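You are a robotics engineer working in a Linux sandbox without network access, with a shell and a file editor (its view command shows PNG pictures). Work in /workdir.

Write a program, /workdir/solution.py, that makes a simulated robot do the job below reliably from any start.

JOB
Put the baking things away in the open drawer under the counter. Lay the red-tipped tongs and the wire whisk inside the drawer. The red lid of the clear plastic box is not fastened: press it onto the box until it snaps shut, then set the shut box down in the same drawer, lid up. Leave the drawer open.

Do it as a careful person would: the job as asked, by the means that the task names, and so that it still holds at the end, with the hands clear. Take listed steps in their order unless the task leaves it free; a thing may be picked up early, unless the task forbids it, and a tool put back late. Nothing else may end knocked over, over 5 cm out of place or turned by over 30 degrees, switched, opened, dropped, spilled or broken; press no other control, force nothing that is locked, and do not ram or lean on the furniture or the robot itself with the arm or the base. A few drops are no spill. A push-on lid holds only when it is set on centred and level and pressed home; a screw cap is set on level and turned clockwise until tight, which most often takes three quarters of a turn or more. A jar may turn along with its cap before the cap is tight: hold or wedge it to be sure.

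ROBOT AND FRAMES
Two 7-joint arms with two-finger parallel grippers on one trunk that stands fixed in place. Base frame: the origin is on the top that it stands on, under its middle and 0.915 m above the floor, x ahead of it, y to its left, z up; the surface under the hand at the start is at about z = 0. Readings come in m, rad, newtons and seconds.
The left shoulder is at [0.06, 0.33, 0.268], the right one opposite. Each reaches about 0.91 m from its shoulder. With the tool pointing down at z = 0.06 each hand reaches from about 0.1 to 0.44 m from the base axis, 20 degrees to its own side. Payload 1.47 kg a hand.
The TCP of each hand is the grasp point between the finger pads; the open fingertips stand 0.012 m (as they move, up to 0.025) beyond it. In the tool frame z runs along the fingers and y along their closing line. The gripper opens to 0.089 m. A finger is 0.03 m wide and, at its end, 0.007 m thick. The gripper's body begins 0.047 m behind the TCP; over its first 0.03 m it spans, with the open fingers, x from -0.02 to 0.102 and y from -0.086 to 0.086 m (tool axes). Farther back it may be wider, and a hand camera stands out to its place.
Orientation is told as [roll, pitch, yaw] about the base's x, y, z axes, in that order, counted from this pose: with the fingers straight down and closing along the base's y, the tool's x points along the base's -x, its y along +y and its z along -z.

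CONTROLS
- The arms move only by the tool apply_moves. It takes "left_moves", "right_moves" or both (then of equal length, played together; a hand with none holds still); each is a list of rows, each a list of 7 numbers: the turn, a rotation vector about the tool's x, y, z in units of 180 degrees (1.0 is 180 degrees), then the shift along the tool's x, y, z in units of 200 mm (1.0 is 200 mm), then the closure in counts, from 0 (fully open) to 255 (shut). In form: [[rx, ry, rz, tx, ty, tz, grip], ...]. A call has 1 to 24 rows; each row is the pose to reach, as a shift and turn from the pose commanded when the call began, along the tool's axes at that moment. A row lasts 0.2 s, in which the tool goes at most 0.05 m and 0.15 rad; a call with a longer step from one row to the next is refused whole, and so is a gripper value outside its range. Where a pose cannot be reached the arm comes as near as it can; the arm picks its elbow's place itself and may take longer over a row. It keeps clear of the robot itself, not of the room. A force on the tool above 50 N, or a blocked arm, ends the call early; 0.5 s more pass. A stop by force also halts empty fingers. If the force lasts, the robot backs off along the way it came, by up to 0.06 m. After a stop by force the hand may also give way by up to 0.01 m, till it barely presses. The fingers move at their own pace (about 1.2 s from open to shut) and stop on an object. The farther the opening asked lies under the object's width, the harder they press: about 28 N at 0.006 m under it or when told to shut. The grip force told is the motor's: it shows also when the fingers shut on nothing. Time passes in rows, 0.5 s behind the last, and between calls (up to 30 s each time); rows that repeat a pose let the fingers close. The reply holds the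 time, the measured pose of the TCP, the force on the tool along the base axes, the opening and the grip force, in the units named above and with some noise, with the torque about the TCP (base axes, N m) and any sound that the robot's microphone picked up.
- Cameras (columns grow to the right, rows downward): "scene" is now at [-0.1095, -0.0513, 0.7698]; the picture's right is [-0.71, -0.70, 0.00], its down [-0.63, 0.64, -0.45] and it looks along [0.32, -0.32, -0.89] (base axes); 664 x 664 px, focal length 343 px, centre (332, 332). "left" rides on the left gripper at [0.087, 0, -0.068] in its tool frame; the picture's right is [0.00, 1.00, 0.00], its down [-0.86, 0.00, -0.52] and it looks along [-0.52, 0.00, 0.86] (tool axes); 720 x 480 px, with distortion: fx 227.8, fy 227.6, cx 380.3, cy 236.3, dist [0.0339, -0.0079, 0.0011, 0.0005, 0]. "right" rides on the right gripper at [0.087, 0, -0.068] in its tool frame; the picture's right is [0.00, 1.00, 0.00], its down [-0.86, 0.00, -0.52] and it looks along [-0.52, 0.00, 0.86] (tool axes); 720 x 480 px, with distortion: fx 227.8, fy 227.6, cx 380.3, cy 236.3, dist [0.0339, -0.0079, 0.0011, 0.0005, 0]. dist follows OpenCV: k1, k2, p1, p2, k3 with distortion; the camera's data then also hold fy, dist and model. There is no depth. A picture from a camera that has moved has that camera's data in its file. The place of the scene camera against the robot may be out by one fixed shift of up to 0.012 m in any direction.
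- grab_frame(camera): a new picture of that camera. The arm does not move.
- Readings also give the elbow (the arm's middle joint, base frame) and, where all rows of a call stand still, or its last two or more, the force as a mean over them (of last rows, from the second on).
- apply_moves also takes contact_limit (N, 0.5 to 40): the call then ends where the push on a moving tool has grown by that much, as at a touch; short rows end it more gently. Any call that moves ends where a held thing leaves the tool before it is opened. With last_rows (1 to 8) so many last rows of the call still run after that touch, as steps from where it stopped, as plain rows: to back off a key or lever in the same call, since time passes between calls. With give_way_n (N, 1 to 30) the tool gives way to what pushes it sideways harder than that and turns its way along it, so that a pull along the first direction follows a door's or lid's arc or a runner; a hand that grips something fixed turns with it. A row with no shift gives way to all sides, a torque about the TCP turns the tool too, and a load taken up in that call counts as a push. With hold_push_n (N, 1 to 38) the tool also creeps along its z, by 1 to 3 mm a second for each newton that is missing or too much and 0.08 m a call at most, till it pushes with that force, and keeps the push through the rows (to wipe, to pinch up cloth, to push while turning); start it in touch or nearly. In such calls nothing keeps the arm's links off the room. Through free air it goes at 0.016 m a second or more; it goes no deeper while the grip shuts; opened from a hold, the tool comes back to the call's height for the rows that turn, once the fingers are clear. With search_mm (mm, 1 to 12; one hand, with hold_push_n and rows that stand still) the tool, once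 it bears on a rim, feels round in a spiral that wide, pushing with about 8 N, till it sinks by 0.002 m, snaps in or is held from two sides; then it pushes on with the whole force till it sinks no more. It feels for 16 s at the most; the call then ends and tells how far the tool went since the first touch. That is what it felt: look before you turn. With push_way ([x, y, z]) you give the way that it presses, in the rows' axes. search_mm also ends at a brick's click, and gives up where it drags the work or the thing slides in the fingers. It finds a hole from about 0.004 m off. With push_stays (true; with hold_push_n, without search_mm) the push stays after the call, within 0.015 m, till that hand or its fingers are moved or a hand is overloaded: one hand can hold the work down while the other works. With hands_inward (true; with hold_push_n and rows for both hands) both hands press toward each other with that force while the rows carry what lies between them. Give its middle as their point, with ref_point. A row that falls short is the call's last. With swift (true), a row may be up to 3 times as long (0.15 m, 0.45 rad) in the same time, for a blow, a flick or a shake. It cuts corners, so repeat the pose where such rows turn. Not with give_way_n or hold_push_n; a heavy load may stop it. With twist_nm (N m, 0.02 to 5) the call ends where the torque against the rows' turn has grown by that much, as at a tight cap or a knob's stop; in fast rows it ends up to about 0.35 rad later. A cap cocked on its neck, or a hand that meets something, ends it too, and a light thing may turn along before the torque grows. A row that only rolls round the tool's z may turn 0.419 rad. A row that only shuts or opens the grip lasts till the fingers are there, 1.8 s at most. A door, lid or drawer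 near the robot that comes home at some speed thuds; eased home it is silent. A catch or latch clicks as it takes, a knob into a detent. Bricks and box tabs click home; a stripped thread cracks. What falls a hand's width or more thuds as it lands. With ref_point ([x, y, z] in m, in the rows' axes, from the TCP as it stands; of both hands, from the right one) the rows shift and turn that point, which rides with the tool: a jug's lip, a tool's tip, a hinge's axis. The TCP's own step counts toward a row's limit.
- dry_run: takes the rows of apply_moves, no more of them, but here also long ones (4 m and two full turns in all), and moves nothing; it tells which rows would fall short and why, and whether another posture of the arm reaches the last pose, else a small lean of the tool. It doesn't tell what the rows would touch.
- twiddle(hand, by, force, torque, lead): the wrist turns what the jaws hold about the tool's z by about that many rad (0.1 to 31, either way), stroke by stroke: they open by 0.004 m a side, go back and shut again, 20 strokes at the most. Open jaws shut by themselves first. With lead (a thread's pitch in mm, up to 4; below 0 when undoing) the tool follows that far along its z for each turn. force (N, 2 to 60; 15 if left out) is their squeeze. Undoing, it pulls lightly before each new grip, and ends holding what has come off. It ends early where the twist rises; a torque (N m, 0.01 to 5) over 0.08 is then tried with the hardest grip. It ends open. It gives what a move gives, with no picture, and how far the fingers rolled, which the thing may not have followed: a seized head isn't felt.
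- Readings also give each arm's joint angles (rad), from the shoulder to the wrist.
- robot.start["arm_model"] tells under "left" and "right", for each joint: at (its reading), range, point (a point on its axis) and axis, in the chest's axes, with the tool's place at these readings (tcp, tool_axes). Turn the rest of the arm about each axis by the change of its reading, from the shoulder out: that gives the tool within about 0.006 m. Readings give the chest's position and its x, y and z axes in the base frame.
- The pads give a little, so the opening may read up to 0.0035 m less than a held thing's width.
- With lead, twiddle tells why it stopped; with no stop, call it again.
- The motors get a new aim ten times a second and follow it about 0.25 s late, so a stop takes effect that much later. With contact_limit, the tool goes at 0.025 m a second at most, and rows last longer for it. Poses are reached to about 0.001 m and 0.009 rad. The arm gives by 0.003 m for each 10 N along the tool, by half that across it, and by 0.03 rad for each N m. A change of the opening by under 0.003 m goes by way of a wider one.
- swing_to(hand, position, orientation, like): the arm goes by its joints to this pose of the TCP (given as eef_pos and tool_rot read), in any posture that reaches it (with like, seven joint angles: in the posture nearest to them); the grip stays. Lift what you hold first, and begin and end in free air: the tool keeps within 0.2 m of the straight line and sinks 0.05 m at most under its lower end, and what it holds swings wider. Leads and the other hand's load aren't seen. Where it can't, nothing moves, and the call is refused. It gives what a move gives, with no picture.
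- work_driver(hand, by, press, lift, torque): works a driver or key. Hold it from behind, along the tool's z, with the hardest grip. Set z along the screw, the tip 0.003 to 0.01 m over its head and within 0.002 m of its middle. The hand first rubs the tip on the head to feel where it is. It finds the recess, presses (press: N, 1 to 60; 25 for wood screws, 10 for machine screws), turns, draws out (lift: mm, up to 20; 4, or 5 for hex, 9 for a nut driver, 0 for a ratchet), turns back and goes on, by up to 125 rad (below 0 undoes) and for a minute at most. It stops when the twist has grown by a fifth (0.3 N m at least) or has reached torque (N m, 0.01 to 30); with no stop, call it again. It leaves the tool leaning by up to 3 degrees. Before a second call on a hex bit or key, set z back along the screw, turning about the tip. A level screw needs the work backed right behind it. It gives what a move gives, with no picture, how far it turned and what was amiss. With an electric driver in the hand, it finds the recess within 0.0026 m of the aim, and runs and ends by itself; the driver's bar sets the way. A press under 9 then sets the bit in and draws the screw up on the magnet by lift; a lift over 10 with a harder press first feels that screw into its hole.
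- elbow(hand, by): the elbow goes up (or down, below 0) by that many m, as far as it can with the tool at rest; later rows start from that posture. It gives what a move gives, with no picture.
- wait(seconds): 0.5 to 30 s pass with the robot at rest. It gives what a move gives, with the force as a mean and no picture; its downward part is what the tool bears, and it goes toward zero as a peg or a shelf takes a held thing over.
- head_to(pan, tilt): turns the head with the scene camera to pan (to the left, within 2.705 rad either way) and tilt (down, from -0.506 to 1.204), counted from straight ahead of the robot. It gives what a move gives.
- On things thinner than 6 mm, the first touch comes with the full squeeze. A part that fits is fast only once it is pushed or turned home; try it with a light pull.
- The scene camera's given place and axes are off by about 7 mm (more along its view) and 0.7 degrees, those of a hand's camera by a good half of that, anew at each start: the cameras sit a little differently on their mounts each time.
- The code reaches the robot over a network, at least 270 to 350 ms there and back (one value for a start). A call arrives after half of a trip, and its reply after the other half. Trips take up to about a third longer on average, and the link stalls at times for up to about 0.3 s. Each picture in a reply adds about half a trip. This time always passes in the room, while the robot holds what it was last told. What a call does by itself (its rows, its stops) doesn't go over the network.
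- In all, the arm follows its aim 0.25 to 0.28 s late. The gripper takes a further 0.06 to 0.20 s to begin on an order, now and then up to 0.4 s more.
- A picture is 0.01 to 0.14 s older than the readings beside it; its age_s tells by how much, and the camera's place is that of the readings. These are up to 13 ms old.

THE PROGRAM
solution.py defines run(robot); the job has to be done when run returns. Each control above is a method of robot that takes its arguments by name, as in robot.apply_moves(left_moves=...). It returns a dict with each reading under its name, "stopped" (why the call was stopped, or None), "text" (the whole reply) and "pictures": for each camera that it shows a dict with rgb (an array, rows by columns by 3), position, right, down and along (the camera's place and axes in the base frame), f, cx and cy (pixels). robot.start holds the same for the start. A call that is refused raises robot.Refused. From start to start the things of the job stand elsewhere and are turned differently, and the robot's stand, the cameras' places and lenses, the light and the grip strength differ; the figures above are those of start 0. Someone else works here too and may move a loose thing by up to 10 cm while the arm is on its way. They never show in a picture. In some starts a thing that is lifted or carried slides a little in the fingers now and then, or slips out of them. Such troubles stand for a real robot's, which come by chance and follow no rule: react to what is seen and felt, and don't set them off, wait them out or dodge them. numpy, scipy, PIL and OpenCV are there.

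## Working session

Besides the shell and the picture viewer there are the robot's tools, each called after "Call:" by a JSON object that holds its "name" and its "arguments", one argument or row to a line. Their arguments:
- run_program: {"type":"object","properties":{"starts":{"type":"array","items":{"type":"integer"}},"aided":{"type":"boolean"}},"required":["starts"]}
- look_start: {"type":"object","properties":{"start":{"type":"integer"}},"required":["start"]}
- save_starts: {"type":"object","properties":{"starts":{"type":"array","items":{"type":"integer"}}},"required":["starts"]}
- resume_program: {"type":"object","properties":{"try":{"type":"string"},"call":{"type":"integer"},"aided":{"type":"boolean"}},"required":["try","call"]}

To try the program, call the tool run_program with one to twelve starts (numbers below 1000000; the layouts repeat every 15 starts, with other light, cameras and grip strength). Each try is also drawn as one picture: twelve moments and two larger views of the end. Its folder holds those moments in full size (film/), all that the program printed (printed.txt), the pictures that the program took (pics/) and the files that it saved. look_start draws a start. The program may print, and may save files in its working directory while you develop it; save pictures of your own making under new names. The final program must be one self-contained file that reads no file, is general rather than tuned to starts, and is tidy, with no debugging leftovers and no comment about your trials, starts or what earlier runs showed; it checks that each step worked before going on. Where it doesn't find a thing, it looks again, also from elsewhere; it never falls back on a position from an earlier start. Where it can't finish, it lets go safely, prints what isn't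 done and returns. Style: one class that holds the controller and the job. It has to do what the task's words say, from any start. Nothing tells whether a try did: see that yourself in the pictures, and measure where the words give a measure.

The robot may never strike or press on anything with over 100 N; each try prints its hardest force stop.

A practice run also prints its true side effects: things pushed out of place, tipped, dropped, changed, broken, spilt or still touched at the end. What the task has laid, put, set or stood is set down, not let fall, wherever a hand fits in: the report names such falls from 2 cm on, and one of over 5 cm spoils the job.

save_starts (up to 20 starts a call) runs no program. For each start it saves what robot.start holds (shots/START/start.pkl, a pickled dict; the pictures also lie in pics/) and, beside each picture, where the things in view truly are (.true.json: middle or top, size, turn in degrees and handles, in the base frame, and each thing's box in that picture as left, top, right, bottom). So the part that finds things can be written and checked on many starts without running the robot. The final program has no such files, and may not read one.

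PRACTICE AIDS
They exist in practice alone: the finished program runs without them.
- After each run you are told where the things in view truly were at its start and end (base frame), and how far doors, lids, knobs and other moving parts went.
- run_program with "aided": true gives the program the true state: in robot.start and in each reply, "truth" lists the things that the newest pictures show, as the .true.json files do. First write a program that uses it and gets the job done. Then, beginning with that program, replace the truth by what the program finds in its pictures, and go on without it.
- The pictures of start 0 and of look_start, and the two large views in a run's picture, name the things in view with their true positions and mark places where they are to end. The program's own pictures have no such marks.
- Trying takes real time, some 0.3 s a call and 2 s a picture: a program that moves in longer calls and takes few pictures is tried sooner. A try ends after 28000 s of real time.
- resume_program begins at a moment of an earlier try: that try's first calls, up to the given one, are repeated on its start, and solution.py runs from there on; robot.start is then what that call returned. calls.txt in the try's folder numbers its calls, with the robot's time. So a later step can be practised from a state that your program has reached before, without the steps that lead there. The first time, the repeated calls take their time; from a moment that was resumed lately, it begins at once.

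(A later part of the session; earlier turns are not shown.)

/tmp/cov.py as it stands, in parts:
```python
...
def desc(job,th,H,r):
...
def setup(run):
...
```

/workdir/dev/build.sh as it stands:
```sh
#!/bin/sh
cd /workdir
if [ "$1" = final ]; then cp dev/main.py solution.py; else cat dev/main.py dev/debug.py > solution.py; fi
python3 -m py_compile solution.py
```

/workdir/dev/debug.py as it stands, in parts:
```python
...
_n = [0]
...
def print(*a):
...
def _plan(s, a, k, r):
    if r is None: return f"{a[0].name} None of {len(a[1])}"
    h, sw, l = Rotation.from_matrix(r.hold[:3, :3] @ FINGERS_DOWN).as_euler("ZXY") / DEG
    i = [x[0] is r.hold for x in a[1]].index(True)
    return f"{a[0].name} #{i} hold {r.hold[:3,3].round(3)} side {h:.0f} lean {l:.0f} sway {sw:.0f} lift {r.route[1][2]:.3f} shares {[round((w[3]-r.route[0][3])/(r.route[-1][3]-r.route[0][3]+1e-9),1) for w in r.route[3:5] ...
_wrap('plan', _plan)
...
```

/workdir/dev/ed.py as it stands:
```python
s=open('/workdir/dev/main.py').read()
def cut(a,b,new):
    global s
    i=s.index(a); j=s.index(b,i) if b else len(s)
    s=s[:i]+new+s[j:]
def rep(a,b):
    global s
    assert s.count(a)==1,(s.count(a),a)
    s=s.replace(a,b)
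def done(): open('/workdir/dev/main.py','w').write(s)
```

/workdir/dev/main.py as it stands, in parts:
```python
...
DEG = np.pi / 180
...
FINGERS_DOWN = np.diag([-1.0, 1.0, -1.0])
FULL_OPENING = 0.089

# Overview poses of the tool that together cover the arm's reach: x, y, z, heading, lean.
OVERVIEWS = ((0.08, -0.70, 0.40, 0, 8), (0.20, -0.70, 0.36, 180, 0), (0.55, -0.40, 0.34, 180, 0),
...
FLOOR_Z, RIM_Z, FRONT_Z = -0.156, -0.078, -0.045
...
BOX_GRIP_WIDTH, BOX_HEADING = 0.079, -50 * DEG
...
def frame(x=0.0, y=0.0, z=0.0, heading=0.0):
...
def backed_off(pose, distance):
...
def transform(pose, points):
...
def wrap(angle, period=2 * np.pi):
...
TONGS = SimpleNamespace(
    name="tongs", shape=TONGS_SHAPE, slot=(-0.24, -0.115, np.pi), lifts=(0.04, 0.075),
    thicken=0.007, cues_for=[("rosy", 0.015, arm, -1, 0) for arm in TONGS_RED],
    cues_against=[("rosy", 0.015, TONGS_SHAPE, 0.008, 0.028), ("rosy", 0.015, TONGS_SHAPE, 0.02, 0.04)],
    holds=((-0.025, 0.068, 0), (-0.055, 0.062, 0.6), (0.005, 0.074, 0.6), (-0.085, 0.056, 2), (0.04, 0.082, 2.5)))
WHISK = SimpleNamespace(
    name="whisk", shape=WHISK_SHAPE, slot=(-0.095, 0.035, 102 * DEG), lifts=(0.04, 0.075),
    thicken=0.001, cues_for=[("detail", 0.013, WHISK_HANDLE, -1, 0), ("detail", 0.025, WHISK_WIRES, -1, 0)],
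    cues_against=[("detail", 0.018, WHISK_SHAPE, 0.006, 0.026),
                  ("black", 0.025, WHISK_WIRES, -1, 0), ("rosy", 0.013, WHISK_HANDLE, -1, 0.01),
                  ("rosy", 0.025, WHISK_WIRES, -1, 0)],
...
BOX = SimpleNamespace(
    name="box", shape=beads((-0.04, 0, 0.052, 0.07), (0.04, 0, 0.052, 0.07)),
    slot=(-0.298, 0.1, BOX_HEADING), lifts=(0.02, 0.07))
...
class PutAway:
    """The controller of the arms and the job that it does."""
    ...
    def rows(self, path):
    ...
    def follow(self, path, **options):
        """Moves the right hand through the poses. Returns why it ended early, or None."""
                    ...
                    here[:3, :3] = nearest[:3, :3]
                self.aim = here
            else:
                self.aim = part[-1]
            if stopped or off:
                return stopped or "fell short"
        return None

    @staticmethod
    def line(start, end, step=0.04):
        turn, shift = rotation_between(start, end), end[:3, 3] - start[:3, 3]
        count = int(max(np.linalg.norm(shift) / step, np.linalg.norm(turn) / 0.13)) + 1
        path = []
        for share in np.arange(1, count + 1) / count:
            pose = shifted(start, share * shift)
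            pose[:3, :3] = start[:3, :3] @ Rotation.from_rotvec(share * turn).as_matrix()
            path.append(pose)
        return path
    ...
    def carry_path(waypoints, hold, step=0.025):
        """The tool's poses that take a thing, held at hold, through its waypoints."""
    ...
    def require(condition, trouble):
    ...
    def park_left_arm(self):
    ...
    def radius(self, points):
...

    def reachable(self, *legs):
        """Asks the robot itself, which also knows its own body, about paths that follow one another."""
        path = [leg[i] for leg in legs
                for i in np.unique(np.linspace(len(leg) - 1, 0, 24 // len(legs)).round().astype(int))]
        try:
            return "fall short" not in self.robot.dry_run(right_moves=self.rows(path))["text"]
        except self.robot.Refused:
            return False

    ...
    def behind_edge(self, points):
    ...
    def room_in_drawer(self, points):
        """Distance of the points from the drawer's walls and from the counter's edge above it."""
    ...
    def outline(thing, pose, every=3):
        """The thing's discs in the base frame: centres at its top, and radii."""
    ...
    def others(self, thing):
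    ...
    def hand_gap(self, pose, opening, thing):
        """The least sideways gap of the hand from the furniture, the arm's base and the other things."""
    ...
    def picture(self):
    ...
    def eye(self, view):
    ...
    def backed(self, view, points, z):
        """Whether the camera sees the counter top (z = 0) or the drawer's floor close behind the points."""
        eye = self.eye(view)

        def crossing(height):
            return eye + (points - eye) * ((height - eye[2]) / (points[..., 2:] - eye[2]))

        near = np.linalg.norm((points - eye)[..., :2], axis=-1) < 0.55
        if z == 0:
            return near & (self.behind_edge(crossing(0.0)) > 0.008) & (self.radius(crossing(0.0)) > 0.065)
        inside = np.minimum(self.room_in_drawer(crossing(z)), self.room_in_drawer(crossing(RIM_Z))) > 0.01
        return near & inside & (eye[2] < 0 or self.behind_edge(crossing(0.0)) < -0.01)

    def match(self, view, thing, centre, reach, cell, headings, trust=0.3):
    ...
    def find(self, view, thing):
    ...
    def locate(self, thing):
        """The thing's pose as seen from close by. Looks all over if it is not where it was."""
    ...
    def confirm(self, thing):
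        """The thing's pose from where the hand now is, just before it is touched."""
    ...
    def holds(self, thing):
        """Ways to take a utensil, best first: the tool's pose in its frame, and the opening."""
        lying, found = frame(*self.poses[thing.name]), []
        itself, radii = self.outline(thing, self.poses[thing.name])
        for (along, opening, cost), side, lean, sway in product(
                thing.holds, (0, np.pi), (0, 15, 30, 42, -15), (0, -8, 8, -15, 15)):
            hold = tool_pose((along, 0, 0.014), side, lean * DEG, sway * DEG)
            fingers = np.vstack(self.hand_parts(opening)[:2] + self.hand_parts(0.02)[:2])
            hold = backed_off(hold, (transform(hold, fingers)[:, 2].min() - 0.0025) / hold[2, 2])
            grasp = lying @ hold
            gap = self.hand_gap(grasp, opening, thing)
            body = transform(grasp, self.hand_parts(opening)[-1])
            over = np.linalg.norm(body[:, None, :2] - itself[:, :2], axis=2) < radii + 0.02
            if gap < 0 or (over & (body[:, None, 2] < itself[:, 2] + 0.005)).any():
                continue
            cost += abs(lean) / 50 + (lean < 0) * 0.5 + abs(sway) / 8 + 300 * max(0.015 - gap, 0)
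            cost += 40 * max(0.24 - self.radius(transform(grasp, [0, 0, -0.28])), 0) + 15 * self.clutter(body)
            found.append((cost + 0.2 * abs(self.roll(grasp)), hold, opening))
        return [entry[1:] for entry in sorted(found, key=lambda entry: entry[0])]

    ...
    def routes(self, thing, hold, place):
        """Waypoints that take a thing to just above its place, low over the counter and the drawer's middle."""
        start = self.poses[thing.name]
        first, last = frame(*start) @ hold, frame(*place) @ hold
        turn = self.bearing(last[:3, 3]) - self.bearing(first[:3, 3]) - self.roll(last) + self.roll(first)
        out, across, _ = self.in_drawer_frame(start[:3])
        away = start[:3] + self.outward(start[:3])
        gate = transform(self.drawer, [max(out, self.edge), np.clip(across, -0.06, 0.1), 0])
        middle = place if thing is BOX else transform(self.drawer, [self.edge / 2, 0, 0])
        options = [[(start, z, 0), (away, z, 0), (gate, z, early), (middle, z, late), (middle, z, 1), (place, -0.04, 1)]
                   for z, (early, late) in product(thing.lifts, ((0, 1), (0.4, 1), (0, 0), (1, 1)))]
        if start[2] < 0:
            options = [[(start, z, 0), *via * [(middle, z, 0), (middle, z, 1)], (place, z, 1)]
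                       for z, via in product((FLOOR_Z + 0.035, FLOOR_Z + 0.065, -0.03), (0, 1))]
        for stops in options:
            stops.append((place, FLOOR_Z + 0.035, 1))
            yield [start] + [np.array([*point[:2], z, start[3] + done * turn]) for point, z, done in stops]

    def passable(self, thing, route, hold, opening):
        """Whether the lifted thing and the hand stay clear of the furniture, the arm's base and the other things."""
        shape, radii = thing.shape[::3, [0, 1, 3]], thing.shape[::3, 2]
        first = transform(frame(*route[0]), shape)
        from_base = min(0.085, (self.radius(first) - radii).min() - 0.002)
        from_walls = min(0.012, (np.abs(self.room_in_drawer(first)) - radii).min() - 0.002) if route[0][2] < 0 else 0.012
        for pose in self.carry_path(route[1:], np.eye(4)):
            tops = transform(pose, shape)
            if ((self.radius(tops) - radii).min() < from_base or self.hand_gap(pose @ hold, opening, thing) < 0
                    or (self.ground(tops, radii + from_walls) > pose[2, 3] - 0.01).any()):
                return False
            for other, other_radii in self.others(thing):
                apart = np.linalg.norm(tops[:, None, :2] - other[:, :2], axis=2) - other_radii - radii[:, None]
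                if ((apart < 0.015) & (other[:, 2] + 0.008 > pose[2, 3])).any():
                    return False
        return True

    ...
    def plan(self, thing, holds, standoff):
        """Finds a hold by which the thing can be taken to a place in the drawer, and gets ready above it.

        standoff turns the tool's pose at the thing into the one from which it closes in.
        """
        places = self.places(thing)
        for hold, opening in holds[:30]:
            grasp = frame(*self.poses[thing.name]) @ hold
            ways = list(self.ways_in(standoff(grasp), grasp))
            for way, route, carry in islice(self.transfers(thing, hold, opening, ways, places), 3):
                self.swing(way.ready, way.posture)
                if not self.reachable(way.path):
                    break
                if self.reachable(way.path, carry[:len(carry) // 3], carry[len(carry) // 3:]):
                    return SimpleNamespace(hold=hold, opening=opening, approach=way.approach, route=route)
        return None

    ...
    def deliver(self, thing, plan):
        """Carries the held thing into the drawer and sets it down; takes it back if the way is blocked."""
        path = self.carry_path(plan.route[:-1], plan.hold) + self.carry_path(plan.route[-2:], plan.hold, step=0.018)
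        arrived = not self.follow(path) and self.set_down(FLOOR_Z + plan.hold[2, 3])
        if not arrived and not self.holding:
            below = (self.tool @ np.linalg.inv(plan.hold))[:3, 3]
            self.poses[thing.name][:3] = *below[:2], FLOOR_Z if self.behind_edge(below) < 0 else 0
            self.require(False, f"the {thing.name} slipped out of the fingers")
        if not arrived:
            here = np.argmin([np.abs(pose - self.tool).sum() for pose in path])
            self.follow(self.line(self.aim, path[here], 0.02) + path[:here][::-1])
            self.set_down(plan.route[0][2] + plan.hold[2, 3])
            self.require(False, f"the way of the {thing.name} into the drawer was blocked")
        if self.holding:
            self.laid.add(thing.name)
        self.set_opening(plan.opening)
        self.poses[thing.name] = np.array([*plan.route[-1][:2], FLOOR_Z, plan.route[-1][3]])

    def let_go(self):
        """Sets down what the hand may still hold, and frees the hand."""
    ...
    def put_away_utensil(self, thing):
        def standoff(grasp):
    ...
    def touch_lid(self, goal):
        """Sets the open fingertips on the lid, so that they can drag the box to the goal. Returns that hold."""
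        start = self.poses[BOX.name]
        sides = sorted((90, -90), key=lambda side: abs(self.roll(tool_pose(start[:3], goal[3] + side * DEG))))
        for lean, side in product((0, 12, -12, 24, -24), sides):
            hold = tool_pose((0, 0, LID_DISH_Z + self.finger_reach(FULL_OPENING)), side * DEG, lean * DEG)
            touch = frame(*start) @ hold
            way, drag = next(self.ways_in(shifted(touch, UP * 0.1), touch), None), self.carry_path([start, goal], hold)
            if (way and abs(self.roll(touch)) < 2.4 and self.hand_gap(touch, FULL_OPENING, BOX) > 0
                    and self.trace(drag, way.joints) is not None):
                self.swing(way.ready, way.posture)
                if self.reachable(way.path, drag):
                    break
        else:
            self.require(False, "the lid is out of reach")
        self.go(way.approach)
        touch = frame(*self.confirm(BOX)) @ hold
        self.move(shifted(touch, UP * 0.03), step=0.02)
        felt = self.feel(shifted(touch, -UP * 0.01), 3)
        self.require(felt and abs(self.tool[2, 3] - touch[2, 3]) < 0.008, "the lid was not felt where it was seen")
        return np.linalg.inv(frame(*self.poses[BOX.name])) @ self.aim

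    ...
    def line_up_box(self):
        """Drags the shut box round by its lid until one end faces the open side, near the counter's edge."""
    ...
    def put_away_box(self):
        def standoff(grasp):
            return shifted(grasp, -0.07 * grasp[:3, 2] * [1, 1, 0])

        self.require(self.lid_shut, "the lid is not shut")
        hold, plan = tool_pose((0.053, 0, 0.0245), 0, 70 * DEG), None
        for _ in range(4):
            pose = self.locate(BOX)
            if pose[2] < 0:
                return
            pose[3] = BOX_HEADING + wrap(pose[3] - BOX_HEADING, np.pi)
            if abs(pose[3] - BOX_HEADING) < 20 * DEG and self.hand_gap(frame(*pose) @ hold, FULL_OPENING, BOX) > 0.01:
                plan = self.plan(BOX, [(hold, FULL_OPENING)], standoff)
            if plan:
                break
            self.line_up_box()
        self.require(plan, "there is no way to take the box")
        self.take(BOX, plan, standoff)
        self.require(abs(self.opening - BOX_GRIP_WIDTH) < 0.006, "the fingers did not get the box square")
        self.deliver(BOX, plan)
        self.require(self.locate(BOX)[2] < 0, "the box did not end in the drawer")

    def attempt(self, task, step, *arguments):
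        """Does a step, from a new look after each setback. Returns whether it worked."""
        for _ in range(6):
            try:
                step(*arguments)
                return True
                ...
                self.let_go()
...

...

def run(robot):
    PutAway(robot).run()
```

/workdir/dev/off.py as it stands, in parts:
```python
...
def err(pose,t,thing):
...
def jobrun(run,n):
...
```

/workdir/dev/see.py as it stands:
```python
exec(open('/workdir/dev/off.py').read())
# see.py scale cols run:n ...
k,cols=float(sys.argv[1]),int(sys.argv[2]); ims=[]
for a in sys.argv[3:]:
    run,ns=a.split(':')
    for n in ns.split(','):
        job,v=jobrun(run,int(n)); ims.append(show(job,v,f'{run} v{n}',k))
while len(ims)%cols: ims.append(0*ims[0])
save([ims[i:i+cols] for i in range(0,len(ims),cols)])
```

```bash
cd /workdir; python3 - <<'EOF'
exec(open('dev/ed.py').read())
cut("    def reachable(self", "    @staticmethod\n    def finger_reach", '''    def reachable(self, path, lead_in=()):
        """Asks the robot itself, which also knows its own body, about a path and the one that leads to it."""
        def thinned(poses, count):
            return [poses[i] for i in np.unique(np.linspace(len(poses) - 1, 0, count).round().astype(int))]

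        poses = thinned(lead_in, 3) + thinned(path, 21) if lead_in else thinned(path, 24)
        try:
            return "fall short" not in self.robot.dry_run(right_moves=self.rows(poses))["text"]
        except self.robot.Refused:
            return False

''')
rep("if self.reachable(way.path, carry[:len(carry) // 3], carry[len(carry) // 3:]):","if self.reachable(carry, way.path):")
rep("if self.reachable(way.path, drag):","if self.reachable(way.path + drag):")
rep("FULL_OPENING = 0.089\n","FULL_OPENING = 0.089\nWRIST = (0, 0, -0.28)\n")
rep("self.radius(transform(grasp, [0, 0, -0.28]))","self.radius(transform(grasp, WRIST))")
cut("        gate = transform(self.drawer, [max(out", "        if start[2] < 0:\n            options", '''        options = []
        for lanes, z, (early, late) in product(((np.clip(across, -0.06, 0.1), 0), (-0.12, -0.1)), thing.lifts,
                                               ((0, 1), (0.4, 1), (0, 0), (1, 1))):
            gate, middle = transform(self.drawer, [(max(out, self.edge), lanes[0], 0), (self.edge / 2, lanes[1], 0)])
            middle = place if thing is BOX else middle
            options.append([(start, z, 0), (away, z, 0), (gate, z, early), (middle, z, late), (middle, z, 1), (place, -0.04, 1)])
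''')
rep('''        if start[2] < 0:
            options =''','''        if start[2] < 0:
            middle = transform(self.drawer, [self.edge / 2, 0, 0])
            options =''')
rep('''        for pose in self.carry_path(route[1:], np.eye(4)):
            tops = transform(pose, shape)
            if ((self.radius(tops) - radii).min() < from_base or self.hand_gap(pose @ hold, opening, thing) < 0
''','''        wrist_out = min(0.24, self.radius(transform(frame(*route[0]) @ hold, WRIST)) - 0.005)
        for pose in self.carry_path(route[1:], np.eye(4)):
            tops = transform(pose, shape)
            if ((self.radius(tops) - radii).min() < from_base or self.radius(transform(pose @ hold, WRIST)) < wrist_out
                    or self.hand_gap(pose @ hold, opening, thing) < 0
''')
rep('''        if z == 0:
            return near & (self.behind_edge(crossing(0.0)) > 0.008) & (self.radius(crossing(0.0)) > 0.065)
        inside = np.minimum(self.room_in_drawer(crossing(z)), self.room_in_drawer(crossing(RIM_Z))) > 0.01
        return near & inside & (eye[2] < 0 or self.behind_edge(crossing(0.0)) < -0.01)
''','''        behind = self.behind_edge(crossing(0.0))
        counter = (behind > 0.008) & (self.radius(crossing(0.0)) > 0.065)
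        drawer = np.minimum(self.room_in_drawer(crossing(FLOOR_Z)), self.room_in_drawer(crossing(RIM_Z))) > 0.01
        drawer &= eye[2] < 0 or behind < -0.01
        return near & (counter | drawer if z == 0 else drawer)
''')
rep('"""Whether the camera sees the counter top (z = 0) or the drawer\'s floor close behind the points."""','"""Whether the camera sees the drawer\'s floor behind the points or, for things at z = 0, the counter top."""')
rep('''            self.follow(self.line(self.aim, path[here], 0.02) + path[:here][::-1])
''','''            back = path[max(here - 1, 0)::-1]
            self.follow(self.line(self.aim, back[0], 0.02) + back[1:])
''')
done()
EOF
cat > /tmp/t7.py <<'EOF'
exec(open('/workdir/dev/off.py').read())
for n in range(7,24):
    job,v=jobrun('013_start7',n)
    job.poses.pop('tongs',None)
    p,s=job.find(v,TONGS)
    print(n,job.eye(v),p,round(s,2),err(p,v.truth['tongs'],TONGS) if 'tongs' in v.truth else '-')
EOF
python3 /tmp/t7.py; python3 dev/see.py 0.6 3 013_start7:6,7,8,9,10,11 
```

```text
7 [-0.0589 -0.6576  0.2906] [ 0.2807 -0.489   0.      3.2114] 0.85 (4.4,4.6,-1.0,z0.00)
8 [ 0.0071 -0.6954  0.4876] [ 0.2828 -0.4878  0.      3.2114] 0.47 (2.2,3.5,-1.0,z0.00)
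9 [ 0.2849 -0.7045  0.4364] [ 0.2866 -0.4848  0.      3.2114] 0.83 (-1.8,0.9,-1.0,z0.00)
10 [ 0.6343 -0.4057  0.4162] [ 0.29   -0.482   0.      3.2463] 0.57 (-5.4,-1.6,1.0,z0.00)
11 [ 0.3853 -0.055   0.3762] [ 0.289  -0.4753  0.      3.2987] 0.72 (-5.0,-8.3,4.0,z0.00)
12 [ 0.4006 -0.8182  0.3767] [ 0.2873 -0.4915  0.      3.1765] 0.76 (-1.9,7.6,-3.0,z0.00)
13 [0.4311 0.1248 0.357 ] [ 0.1558 -0.0915  0.      4.8171] 0.37 (94.2,-402.3,91.0,z0.00)
14 [ 0.4228 -0.4182  0.2496] [ 0.2996 -0.5154 -0.156   3.2463] 0.58 (-12.1,32.5,1.0,z-0.16)
15 [ 0.0071 -0.6959  0.4873] [ 0.2807 -0.4883  0.      3.2114] 0.48 (4.3,3.9,-1.0,z0.00)
16 [ 0.2843 -0.7046  0.4365] [ 0.286  -0.4859  0.      3.2114] 0.82 (-1.1,2.0,-1.0,z0.00)
17 [ 0.6343 -0.4059  0.4163] [ 0.2899 -0.4822  0.      3.2463] 0.58 (-5.4,-1.4,1.0,z0.00)
18 [ 0.385  -0.0542  0.3767] [ 0.2886 -0.4745  0.      3.3161] 0.72 (-4.8,-9.2,5.0,z0.00)
19 [ 0.4016 -0.8173  0.3771] [ 0.2873 -0.4916  0.      3.1765] 0.77 (-1.9,7.8,-3.0,z0.00)
20 [0.4313 0.1246 0.3569] [ 0.1579 -0.0927  0.      4.8346] 0.37 (92.2,-400.9,92.0,z0.00)
21 [ 0.4248 -0.4166  0.25  ] [ 0.2996 -0.5154 -0.156   3.2463] 0.58 (-12.1,32.5,1.0,z-0.16)
22 [ 0.0068 -0.6951  0.4875] [ 0.2834 -0.4895  0.      3.194 ] 0.47 (1.7,5.3,-2.0,z0.00)
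23 [ 0.2845 -0.7049  0.4365] [ 0.2862 -0.4852  0.      3.2114] 0.83 (-1.4,1.3,-1.0,z0.00)
```

View /tmp/m.png

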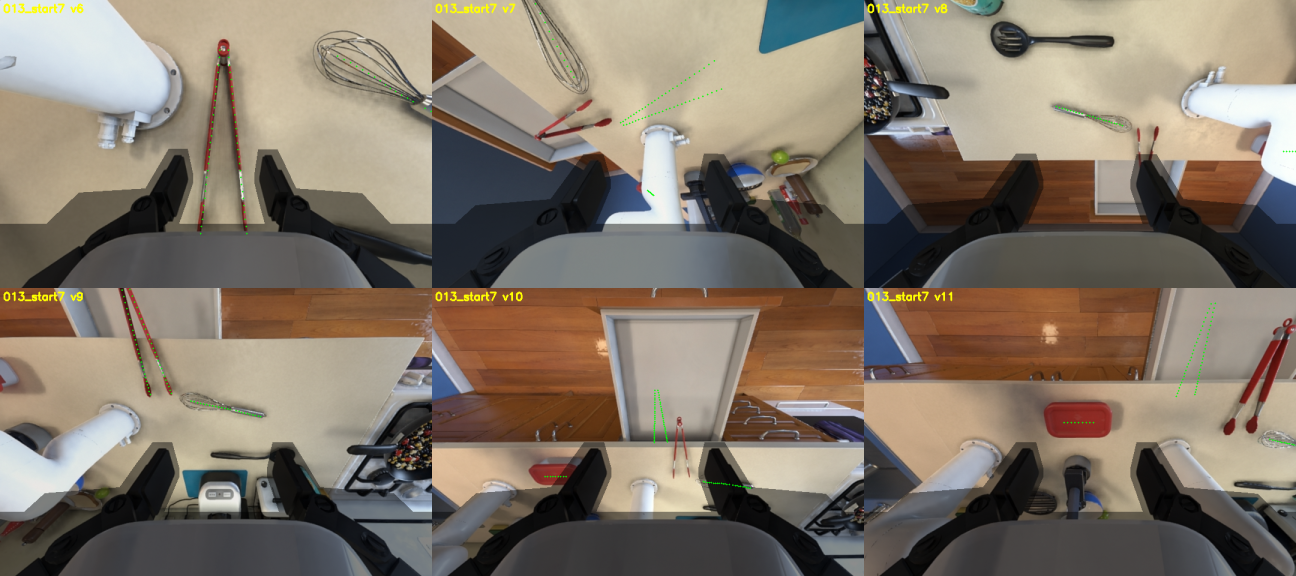

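```bash
cd /workdir; python3 - <<'EOF'
exec(open('dev/ed.py').read())
cut("            pose = self.locate(BOX)\n            if pose[2] < 0:\n                return", "        self.require(plan, \"there is no way to take the box\")", '''            pose = self.locate(BOX)
            pose[3] = BOX_HEADING + wrap(pose[3] - BOX_HEADING, np.pi)
            grasp, in_drawer = frame(*pose) @ hold, pose[2] < 0
            if in_drawer and BOX.name in self.laid:
                return
            gap = min(self.hand_gap(tool, FULL_OPENING, BOX) for tool in (grasp, standoff(grasp)))
            if abs(pose[3] - BOX_HEADING) < 20 * DEG and gap > 0.007:
                plan = self.plan(BOX, [(hold, FULL_OPENING)], standoff)
            if plan:
                break
            if in_drawer:
                return
            self.line_up_box()
''')
cut("    def attempt(self", "def run(robot)", '''    def attempt(self, task, step):
        """Does a step, from a new look after each setback. Returns whether it worked."""
        for _ in range(5):
            try:
                step()
                return True
            except (RuntimeError, self.robot.Refused) as setback:
                print(f"Setback while trying to {task}: {setback}.")
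                self.let_go()
        return False

    def run(self):
        self.park_left_arm()
        if not self.attempt("find the drawer", self.survey_room):
            print("Not done: nothing has been put away.")
            return
        stages = ({"lay the tongs in the drawer": lambda: self.put_away_utensil(TONGS),
                   "lay the whisk in the drawer": lambda: self.put_away_utensil(WHISK)},
                  {"press the lid shut": self.shut_lid},
                  {"set the box in the drawer": self.put_away_box})
        for steps in stages:
            for _ in range(2):
                steps = {task: step for task, step in steps.items() if not self.attempt(task, step)}
            for task in steps:
                print(f"Not done: {task}.")


''')
done()
EOF
cat >> dev/debug.py <<'EOF'
_so = PutAway.set_opening
def _s(self, w):
    if w == 0: self.picture(); print(f'   at grasp v{_n[0]}')
    _so(self, w)
PutAway.set_opening = _s
_tl = PutAway.touch_lid
def _t(self, g):
    r = _tl(self, g); self.picture(); print(f'   on lid v{_n[0]}'); return r
PutAway.touch_lid = _t
EOF
sed -i 's/round((w\[3\]-r.route\[0\]\[3\])\/(r.route\[-1\]\[3\]-r.route\[0\]\[3\]+1e-9),1)/round(float((w[3]-r.route[0][3])\/(r.route[-1][3]-r.route[0][3]+1e-9)),1)/' dev/debug.py
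ls shots; nproc
cat > /tmp/cov2.py <<'EOF'
exec(open('/tmp/cov.py').read().split("if __name__")[0])
from multiprocessing import Pool
RUNS=['009_start0','010_start1','013_start2','010_start3','013_start4','010_start5','010_start6','013_start7','013_start9','013_start11','013_start12','013_start13','009_start14']
def work(a):
    run,seed=a
    job=setup(run); job.arm.limits[1][3]=3.11
    P=dict(job.poses); rng=np.random.default_rng(seed); out=[]
    for k in range(4):
        th=(TONGS,WHISK)[k%2]
        job.poses={n:p.copy() for n,p in P.items()}
        for _ in range(100):
            a=rng.uniform(0,2*np.pi); d=rng.uniform(0.04,0.1); p=P[th.name]+[d*np.cos(a),d*np.sin(a),0,0]
            pts,r=job.outline(th,p)
            gap=min((np.linalg.norm(pts[:,None,:2]-o[:,:2],axis=2)-ro-r[:,None]).min() for o,ro in job.others(th))
            if gap>0.01 and (job.radius(pts)-r).min()>0.06 and job.behind_edge(p[:3])>0.03 and pts[:,0].min()>-0.2: break
        job.poses[th.name]=p
        if th is WHISK: job.poses['tongs']=np.r_[transform(job.drawer,[*TONGS.slot[:2],FLOOR_Z]),np.pi]
        t0=time.time(); H=job.holds(th); r=job.plan(th,H,lambda g: backed_off(g,0.08))
        out.append((r is None,f"{run} {th.name} ({p[0]:.3f},{p[1]:.3f},{wrap(p[3])/DEG:.0f}) gap {gap:.2f} {desc(job,th,H,r)} {time.time()-t0:.0f}s",time.time()-t0))
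    return out
if __name__=='__main__':
    R=[x for o in Pool(4).map(work,[(r,s) for r in RUNS for s in range(int(sys.argv[1]),int(sys.argv[2]))]) for x in o]
    print(len(R),sum(r[0] for r in R))
    for r in R:
        if r[0] or r[2]>8: print(r[1])
EOF
OMP_NUM_THREADS=1 timeout 560 python3 /tmp/cov2.py 0 3
```

```text
0
1
10
11
12
13
14
2
3
4
5
6
7
8
9
2
156 0
```

```bash
cd /workdir; dev/build.sh; cat > dev/sum.sh <<'EOF'
#!/bin/sh
# sum.sh run : short logs of all starts of a run
cd /workdir/runs
for d in $1_start*; do echo "== $d"; grep -v "fell short \[ 0.[12][0-9]* *-0.0[0-9]* *0.1[56]\|survey_room\|feel free\|heard: snap\|feel touch z 0.07\|locate\|confirm.* 0\.[789]\|at grasp\|on lid" $d/log.txt | sed 's/ q \[.*//; s/; the commanded pose[^[]*/ /' | cut -c1-170; done
EOF
chmod +x dev/sum.sh
```

```text
(no output)
```

Call:
{"name": "run_program", "arguments": {
  "starts": [7,8,10,15,16,20,26,29],
  "aided": true
}}

```text
start 7: the program ran to its end; ended at 203 s after 95 calls; force stops 0; side effects: none; picture: runs/015_start7/film.png
truly, at the start (base frame, m): tongs middle [0.001, -0.481, 0.015], turned -169.0 degrees; narrow cupboard drawer inside top [0.462, -0.46, -0.156], turned 90.0 degrees; whisk middle [0.114, -0.696, 0.027], turned 75.0 degrees; food box middle [0.22, -0.02, 0.03], turned 90.0 degrees; lid middle [0.22, -0.02, 0.061], turned 90.0 degrees; narrow cupboard drawer middle [0.528, -0.46, -0.137], slid to 0.475 (shut 0.0, open 0.475)
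truly, at the end (base frame, m): tongs middle [0.472, -0.589, -0.141], turned -179.0 degrees; narrow cupboard drawer inside top [0.462, -0.46, -0.156], turned 90.0 degrees; whisk middle [0.621, -0.441, -0.13], turned 101.0 degrees; lid middle [0.403, -0.372, -0.096], turned 130.0 degrees; narrow cupboard drawer middle [0.528, -0.46, -0.137], slid to 0.475 (shut 0.0, open 0.475)
truly, parts that move: narrow cupboard drawer slides from 0 (shut) to 475 (open) mm: 475 at the start, 475 to 475 on the way, 475 at the end; blender power key slides from 0 (shut) to 2 (open) mm: -0 at the start, -0 to -0 on the way, -0 at the end; blender pulse key slides from 0 (shut) to 2 (open) mm: -0 at the start, -0 to -0 on the way, -0 at the end; browning dial turns from 0 (shut) to 240 (open) degrees: 100 at the start, 100 to 100 on the way, 100 at the end; narrow cupboard door turns from 0 (shut) to 108 (open) degrees: 0 at the start, 0 to 0 on the way, 0 at the end; left wide cupboard door turns from 0 (shut) to 108 (open) degrees: 0 at the start, 0 to 0 on the way, 0 at the end

start 8: the program ran to its end; ended at 230 s after 106 calls; force stops 0; side effects: none; picture: runs/015_start8/film.png
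truly, at the start (base frame, m): tongs middle [0.073, -0.773, 0.015], turned -159.0 degrees; narrow cupboard drawer inside top [0.412, -0.46, -0.156], turned 90.0 degrees; whisk middle [0.113, -0.511, 0.027], turned -41.0 degrees; food box middle [0.17, -0.02, 0.03], turned 90.0 degrees; black slotted spoon middle [-0.15, -0.805, 0.015], turned -90.0 degrees; lid middle [0.17, -0.02, 0.061], turned 90.0 degrees; blender power key middle [-0.281, -0.7, 0.096], slid to -0.0 (shut 0.0, open 0.002); blender pulse key middle [-0.281, -0.64, 0.096], slid to -0.0 (shut 0.0, open 0.002)
truly, at the end (base frame, m): tongs middle [0.41, -0.589, -0.141], turned 179.0 degrees; narrow cupboard drawer inside top [0.412, -0.46, -0.156], turned 90.0 degrees; whisk middle [0.559, -0.426, -0.143], turned 100.0 degrees; lid middle [0.359, -0.361, -0.097], turned 130.0 degrees; narrow cupboard drawer middle [0.478, -0.46, -0.137], slid to 0.475 (shut 0.0, open 0.475)
truly, parts that move: blender power key slides from 0 (shut) to 2 (open) mm: -0 at the start, -0 to -0 on the way, -0 at the end; blender pulse key slides from 0 (shut) to 2 (open) mm: -0 at the start, -0 to -0 on the way, -0 at the end; browning dial turns from 0 (shut) to 240 (open) degrees: 100 at the start, 100 to 100 on the way, 100 at the end; top drawer slides from 0 (shut) to 475 (open) mm: 0 at the start, 0 to 0 on the way, 0 at the end; narrow cupboard drawer slides from 0 (shut) to 475 (open) mm: 475 at the start, 475 to 475 on the way, 475 at the end; narrow cupboard door turns from 0 (shut) to 108 (open) degrees: 0 at the start, 0 to 0 on the way, 0 at the end; left wide cupboard door turns from 0 (shut) to 108 (open) degrees: 0 at the start, 0 to 0 on the way, 0 at the end
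Setback while trying to lay the whisk in the drawer: the whisk did not stay in place.

start 10: the program ran to its end; ended at 205 s after 95 calls; force stops 0; side effects: none; picture: runs/015_start10/film.png
truly, at the start (base frame, m): tongs middle [0.111, -0.544, 0.015], turned 166.0 degrees; narrow cupboard drawer inside top [0.462, -0.46, -0.156], turned 90.0 degrees; whisk middle [0.084, -0.882, 0.027], turned 116.0 degrees; food box middle [0.22, -0.02, 0.03], turned 90.0 degrees; lid middle [0.22, -0.02, 0.061], turned 90.0 degrees; black slotted spoon middle [-0.1, -0.805, 0.015], turned -90.0 degrees; blender power key middle [-0.231, -0.7, 0.096], slid to -0.0 (shut 0.0, open 0.002); blender pulse key middle [-0.231, -0.64, 0.096], slid to -0.0 (shut 0.0, open 0.002); browning dial middle [-0.229, -0.862, 0.049], turned to 100.0 degrees (shut 0.0, open 240.0); blender jar middle [-0.331, -0.645, 0.257], turned 90.0 degrees; open bag of shredded cheese middle [-0.186, -0.988, 0.095], turned 88.0 degrees; blender base middle [-0.297, -0.67, 0.082], turned 90.0 degrees
truly, at the end (base frame, m): tongs middle [0.469, -0.589, -0.141], turned 180.0 degrees; narrow cupboard drawer inside top [0.462, -0.46, -0.156], turned 90.0 degrees; whisk middle [0.618, -0.439, -0.13], turned 101.0 degrees; lid middle [0.414, -0.36, -0.096], turned 129.0 degrees; narrow cupboard drawer middle [0.527, -0.46, -0.137], slid to 0.475 (shut 0.0, open 0.475)
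truly, parts that move: blender power key slides from 0 (shut) to 2 (open) mm: -0 at the start, -0 to -0 on the way, -0 at the end; blender pulse key slides from 0 (shut) to 2 (open) mm: -0 at the start, -0 to -0 on the way, -0 at the end; browning dial turns from 0 (shut) to 240 (open) degrees: 100 at the start, 100 to 100 on the way, 100 at the end; narrow cupboard drawer slides from 0 (shut) to 475 (open) mm: 475 at the start, 475 to 475 on the way, 475 at the end; narrow cupboard door turns from 0 (shut) to 108 (open) degrees: 0 at the start, 0 to 0 on the way, 0 at the end; top drawer slides from 0 (shut) to 475 (open) mm: 0 at the start, 0 to 0 on the way, 0 at the end; toaster lever slides from 0 (shut) to 58 (open) mm: -0 at the start, -0 to -0 on the way, -0 at the end; second drawer slides from 0 (shut) to 475 (open) mm: 0 at the start, 0 to 0 on the way, 0 at the end

start 15: the program ran to its end; ended at 234 s after 111 calls; force stops 0; side effects: none; picture: runs/015_start15/film.png
truly, at the start (base frame, m): tongs middle [0.16, -0.687, 0.015], turned -167.0 degrees; narrow cupboard drawer inside top [0.462, -0.46, -0.156], turned 90.0 degrees; whisk middle [-0.007, -0.492, 0.027], turned -155.0 degrees; food box middle [0.22, -0.02, 0.03], turned 90.0 degrees; lid middle [0.22, -0.02, 0.061], turned 90.0 degrees; black slotted spoon middle [-0.1, -0.805, 0.015], turned -90.0 degrees; blender power key middle [-0.231, -0.7, 0.096], slid to -0.0 (shut 0.0, open 0.002); blender pulse key middle [-0.231, -0.64, 0.096], slid to -0.0 (shut 0.0, open 0.002); blender jar middle [-0.331, -0.645, 0.257], turned 90.0 degrees; browning dial middle [-0.229, -0.862, 0.049], turned to 100.0 degrees (shut 0.0, open 240.0); open bag of shredded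 cheese middle [-0.186, -0.988, 0.095], turned 88.0 degrees
truly, at the end (base frame, m): tongs middle [0.475, -0.589, -0.141], turned 179.0 degrees; narrow cupboard drawer inside top [0.462, -0.46, -0.156], turned 90.0 degrees; whisk middle [0.615, -0.428, -0.13], turned 102.0 degrees; lid middle [0.415, -0.36, -0.096], turned 129.0 degrees; narrow cupboard drawer middle [0.527, -0.46, -0.137], slid to 0.475 (shut 0.0, open 0.475)
truly, parts that move: blender power key slides from 0 (shut) to 2 (open) mm: -0 at the start, -0 to -0 on the way, -0 at the end; blender pulse key slides from 0 (shut) to 2 (open) mm: -0 at the start, -0 to -0 on the way, -0 at the end; browning dial turns from 0 (shut) to 240 (open) degrees: 100 at the start, 100 to 100 on the way, 100 at the end; narrow cupboard drawer slides from 0 (shut) to 475 (open) mm: 475 at the start, 475 to 475 on the way, 475 at the end; second drawer slides from 0 (shut) to 475 (open) mm: 0 at the start, 0 to 0 on the way, 0 at the end; narrow cupboard door turns from 0 (shut) to 108 (open) degrees: 0 at the start, 0 to 0 on the way, 0 at the end; left wide cupboard door turns from 0 (shut) to 108 (open) degrees: 0 at the start, 0 to 0 on the way, 0 at the end
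Setback while trying to lay the tongs in the drawer: the fingers shut beside the tongs.

start 16: the program ran to its end; ended at 204 s after 95 calls; force stops 0; side effects: none; picture: runs/015_start16/film.png
truly, at the start (base frame, m): tongs middle [0.101, -0.631, 0.015], turned -6.0 degrees; narrow cupboard drawer inside top [0.462, -0.46, -0.156], turned 90.0 degrees; whisk middle [0.11, -0.888, 0.027], turned -50.0 degrees; food box middle [0.22, -0.02, 0.03], turned 90.0 degrees; lid middle [0.22, -0.02, 0.061], turned 90.0 degrees; black slotted spoon middle [-0.1, -0.805, 0.015], turned -90.0 degrees; blender power key middle [-0.231, -0.7, 0.096], slid to -0.0 (shut 0.0, open 0.002); blender pulse key middle [-0.231, -0.64, 0.096], slid to -0.0 (shut 0.0, open 0.002); blender jar middle [-0.331, -0.645, 0.257], turned 90.0 degrees; browning dial middle [-0.229, -0.862, 0.049], turned to 100.0 degrees (shut 0.0, open 240.0); open bag of shredded cheese middle [-0.186, -0.988, 0.095], turned 88.0 degrees
truly, at the end (base frame, m): tongs middle [0.462, -0.588, -0.141], turned 180.0 degrees; narrow cupboard drawer inside top [0.462, -0.46, -0.156], turned 90.0 degrees; whisk middle [0.61, -0.423, -0.13], turned 101.0 degrees; lid middle [0.41, -0.36, -0.097], turned 130.0 degrees; narrow cupboard drawer middle [0.527, -0.46, -0.137], slid to 0.475 (shut 0.0, open 0.475)
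truly, parts that move: blender power key slides from 0 (shut) to 2 (open) mm: -0 at the start, -0 to -0 on the way, -0 at the end; blender pulse key slides from 0 (shut) to 2 (open) mm: -0 at the start, -0 to -0 on the way, -0 at the end; browning dial turns from 0 (shut) to 240 (open) degrees: 100 at the start, 100 to 100 on the way, 100 at the end; narrow cupboard drawer slides from 0 (shut) to 475 (open) mm: 475 at the start, 475 to 475 on the way, 475 at the end; narrow cupboard door turns from 0 (shut) to 108 (open) degrees: 0 at the start, 0 to 0 on the way, 0 at the end; top drawer slides from 0 (shut) to 475 (open) mm: 0 at the start, 0 to 0 on the way, 0 at the end; toaster lever slides from 0 (shut) to 58 (open) mm: -0 at the start, -0 to -0 on the way, -0 at the end; left wide cupboard door turns from 0 (shut) to 108 (open) degrees: 0 at the start, 0 to 0 on the way, 0 at the end

start 20: the program ran to its end; ended at 202 s after 94 calls; force stops 0; side effects: none; picture: runs/015_start20/film.png
truly, at the start (base frame, m): tongs middle [0.178, -0.443, 0.015], turned -166.0 degrees; narrow cupboard drawer inside top [0.462, -0.46, -0.156], turned 90.0 degrees; whisk middle [0.215, -0.855, 0.027], turned -55.0 degrees; food box middle [0.22, -0.02, 0.03], turned 90.0 degrees; lid middle [0.22, -0.02, 0.061], turned 90.0 degrees; black slotted spoon middle [-0.1, -0.805, 0.015], turned -90.0 degrees; blender power key middle [-0.231, -0.7, 0.096], slid to -0.0 (shut 0.0, open 0.002); blender pulse key middle [-0.231, -0.64, 0.096], slid to -0.0 (shut 0.0, open 0.002); browning dial middle [-0.228, -0.862, 0.049], turned to 100.0 degrees (shut 0.0, open 240.0); blender jar middle [-0.331, -0.645, 0.257], turned 90.0 degrees; open bag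 of shredded cheese middle [-0.185, -0.988, 0.095], turned 88.0 degrees; blender base middle [-0.297, -0.67, 0.082], turned 90.0 degrees
truly, at the end (base frame, m): tongs middle [0.461, -0.585, -0.141], turned 178.0 degrees; narrow cupboard drawer inside top [0.462, -0.46, -0.156], turned 90.0 degrees; whisk middle [0.61, -0.425, -0.13], turned 101.0 degrees; lid middle [0.409, -0.356, -0.097], turned 129.0 degrees; narrow cupboard drawer middle [0.528, -0.46, -0.137], slid to 0.475 (shut 0.0, open 0.475)
truly, parts that move: blender power key slides from 0 (shut) to 2 (open) mm: -0 at the start, -0 to -0 on the way, -0 at the end; blender pulse key slides from 0 (shut) to 2 (open) mm: -0 at the start, -0 to -0 on the way, -0 at the end; browning dial turns from 0 (shut) to 240 (open) degrees: 100 at the start, 100 to 100 on the way, 100 at the end; narrow cupboard drawer slides from 0 (shut) to 475 (open) mm: 475 at the start, 475 to 475 on the way, 475 at the end; top drawer slides from 0 (shut) to 475 (open) mm: 0 at the start, 0 to 0 on the way, 0 at the end; second drawer slides from 0 (shut) to 475 (open) mm: 0 at the start, 0 to 0 on the way, 0 at the end; left wide cupboard door turns from 0 (shut) to 108 (open) degrees: 0 at the start, 0 to 0 on the way, 0 at the end

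start 26: the program ran to its end; ended at 286 s after 131 calls; force stops 0; side effects: none; picture: runs/015_start26/film.png
truly, at the start (base frame, m): tongs middle [0.025, -0.507, 0.015], turned -173.0 degrees; narrow cupboard drawer inside top [0.462, -0.46, -0.156], turned 90.0 degrees; whisk middle [0.095, -0.663, 0.027], turned 180.0 degrees; food box middle [0.22, -0.02, 0.03], turned 90.0 degrees; lid middle [0.22, -0.02, 0.061], turned 90.0 degrees; black slotted spoon middle [-0.1, -0.805, 0.015], turned -90.0 degrees; blender power key middle [-0.231, -0.7, 0.096], slid to -0.0 (shut 0.0, open 0.002); blender pulse key middle [-0.231, -0.64, 0.096], slid to -0.0 (shut 0.0, open 0.002); blender jar middle [-0.331, -0.645, 0.257], turned 90.0 degrees; browning dial middle [-0.229, -0.862, 0.049], turned to 100.0 degrees (shut 0.0, open 240.0); open bag of shredded cheese middle [-0.186, -0.988, 0.095], turned 88.0 degrees
truly, at the end (base frame, m): tongs middle [0.473, -0.589, -0.141], turned -179.0 degrees; narrow cupboard drawer inside top [0.462, -0.46, -0.156], turned 90.0 degrees; whisk middle [0.615, -0.423, -0.13], turned 102.0 degrees; lid middle [0.413, -0.361, -0.096], turned 130.0 degrees; narrow cupboard drawer middle [0.527, -0.46, -0.137], slid to 0.475 (shut 0.0, open 0.475)
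truly, parts that move: blender power key slides from 0 (shut) to 2 (open) mm: -0 at the start, -0 to -0 on the way, -0 at the end; blender pulse key slides from 0 (shut) to 2 (open) mm: -0 at the start, -0 to -0 on the way, -0 at the end; browning dial turns from 0 (shut) to 240 (open) degrees: 100 at the start, 100 to 100 on the way, 100 at the end; toaster lever slides from 0 (shut) to 58 (open) mm: -0 at the start, -0 to -0 on the way, -0 at the end; narrow cupboard drawer slides from 0 (shut) to 475 (open) mm: 475 at the start, 475 to 475 on the way, 475 at the end; narrow cupboard door turns from 0 (shut) to 108 (open) degrees: 0 at the start, 0 to 0 on the way, 0 at the end; left wide cupboard door turns from 0 (shut) to 108 (open) degrees: 0 at the start, 0 to 0 on the way, 0 at the end
Setback while trying to lay the tongs in the drawer: the fingers shut beside the tongs.
Setback while trying to lay the tongs in the drawer: the tongs slipped out of the fingers.

start 29: the program ran to its end; ended at 216 s after 96 calls; force stops 0; side effects: none; picture: runs/015_start29/film.png
truly, at the start (base frame, m): tongs middle [-0.031, -0.468, 0.015], turned -1.0 degrees; narrow cupboard drawer inside top [0.462, -0.46, -0.156], turned 90.0 degrees; whisk middle [0.184, -0.449, 0.027], turned -86.0 degrees; food box middle [0.22, -0.02, 0.03], turned 90.0 degrees; lid middle [0.22, -0.02, 0.061], turned 90.0 degrees
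truly, at the end (base frame, m): tongs middle [0.469, -0.589, -0.141], turned 179.0 degrees; narrow cupboard drawer inside top [0.462, -0.46, -0.156], turned 90.0 degrees; whisk middle [0.614, -0.425, -0.13], turned 101.0 degrees; lid middle [0.413, -0.359, -0.097], turned 129.0 degrees; narrow cupboard drawer middle [0.528, -0.46, -0.137], slid to 0.475 (shut 0.0, open 0.475)
truly, parts that move: blender power key slides from 0 (shut) to 2 (open) mm: -0 at the start, -0 to -0 on the way, -0 at the end; blender pulse key slides from 0 (shut) to 2 (open) mm: -0 at the start, -0 to -0 on the way, -0 at the end; browning dial turns from 0 (shut) to 240 (open) degrees: 100 at the start, 100 to 100 on the way, 100 at the end; toaster lever slides from 0 (shut) to 58 (open) mm: -0 at the start, -0 to -0 on the way, -0 at the end; narrow cupboard drawer slides from 0 (shut) to 475 (open) mm: 475 at the start, 475 to 475 on the way, 475 at the end; narrow cupboard door turns from 0 (shut) to 108 (open) degrees: 0 at the start, 0 to 0 on the way, 0 at the end; left wide cupboard door turns from 0 (shut) to 108 (open) degrees: 0 at the start, 0 to 0 on the way, 0 at the end
```

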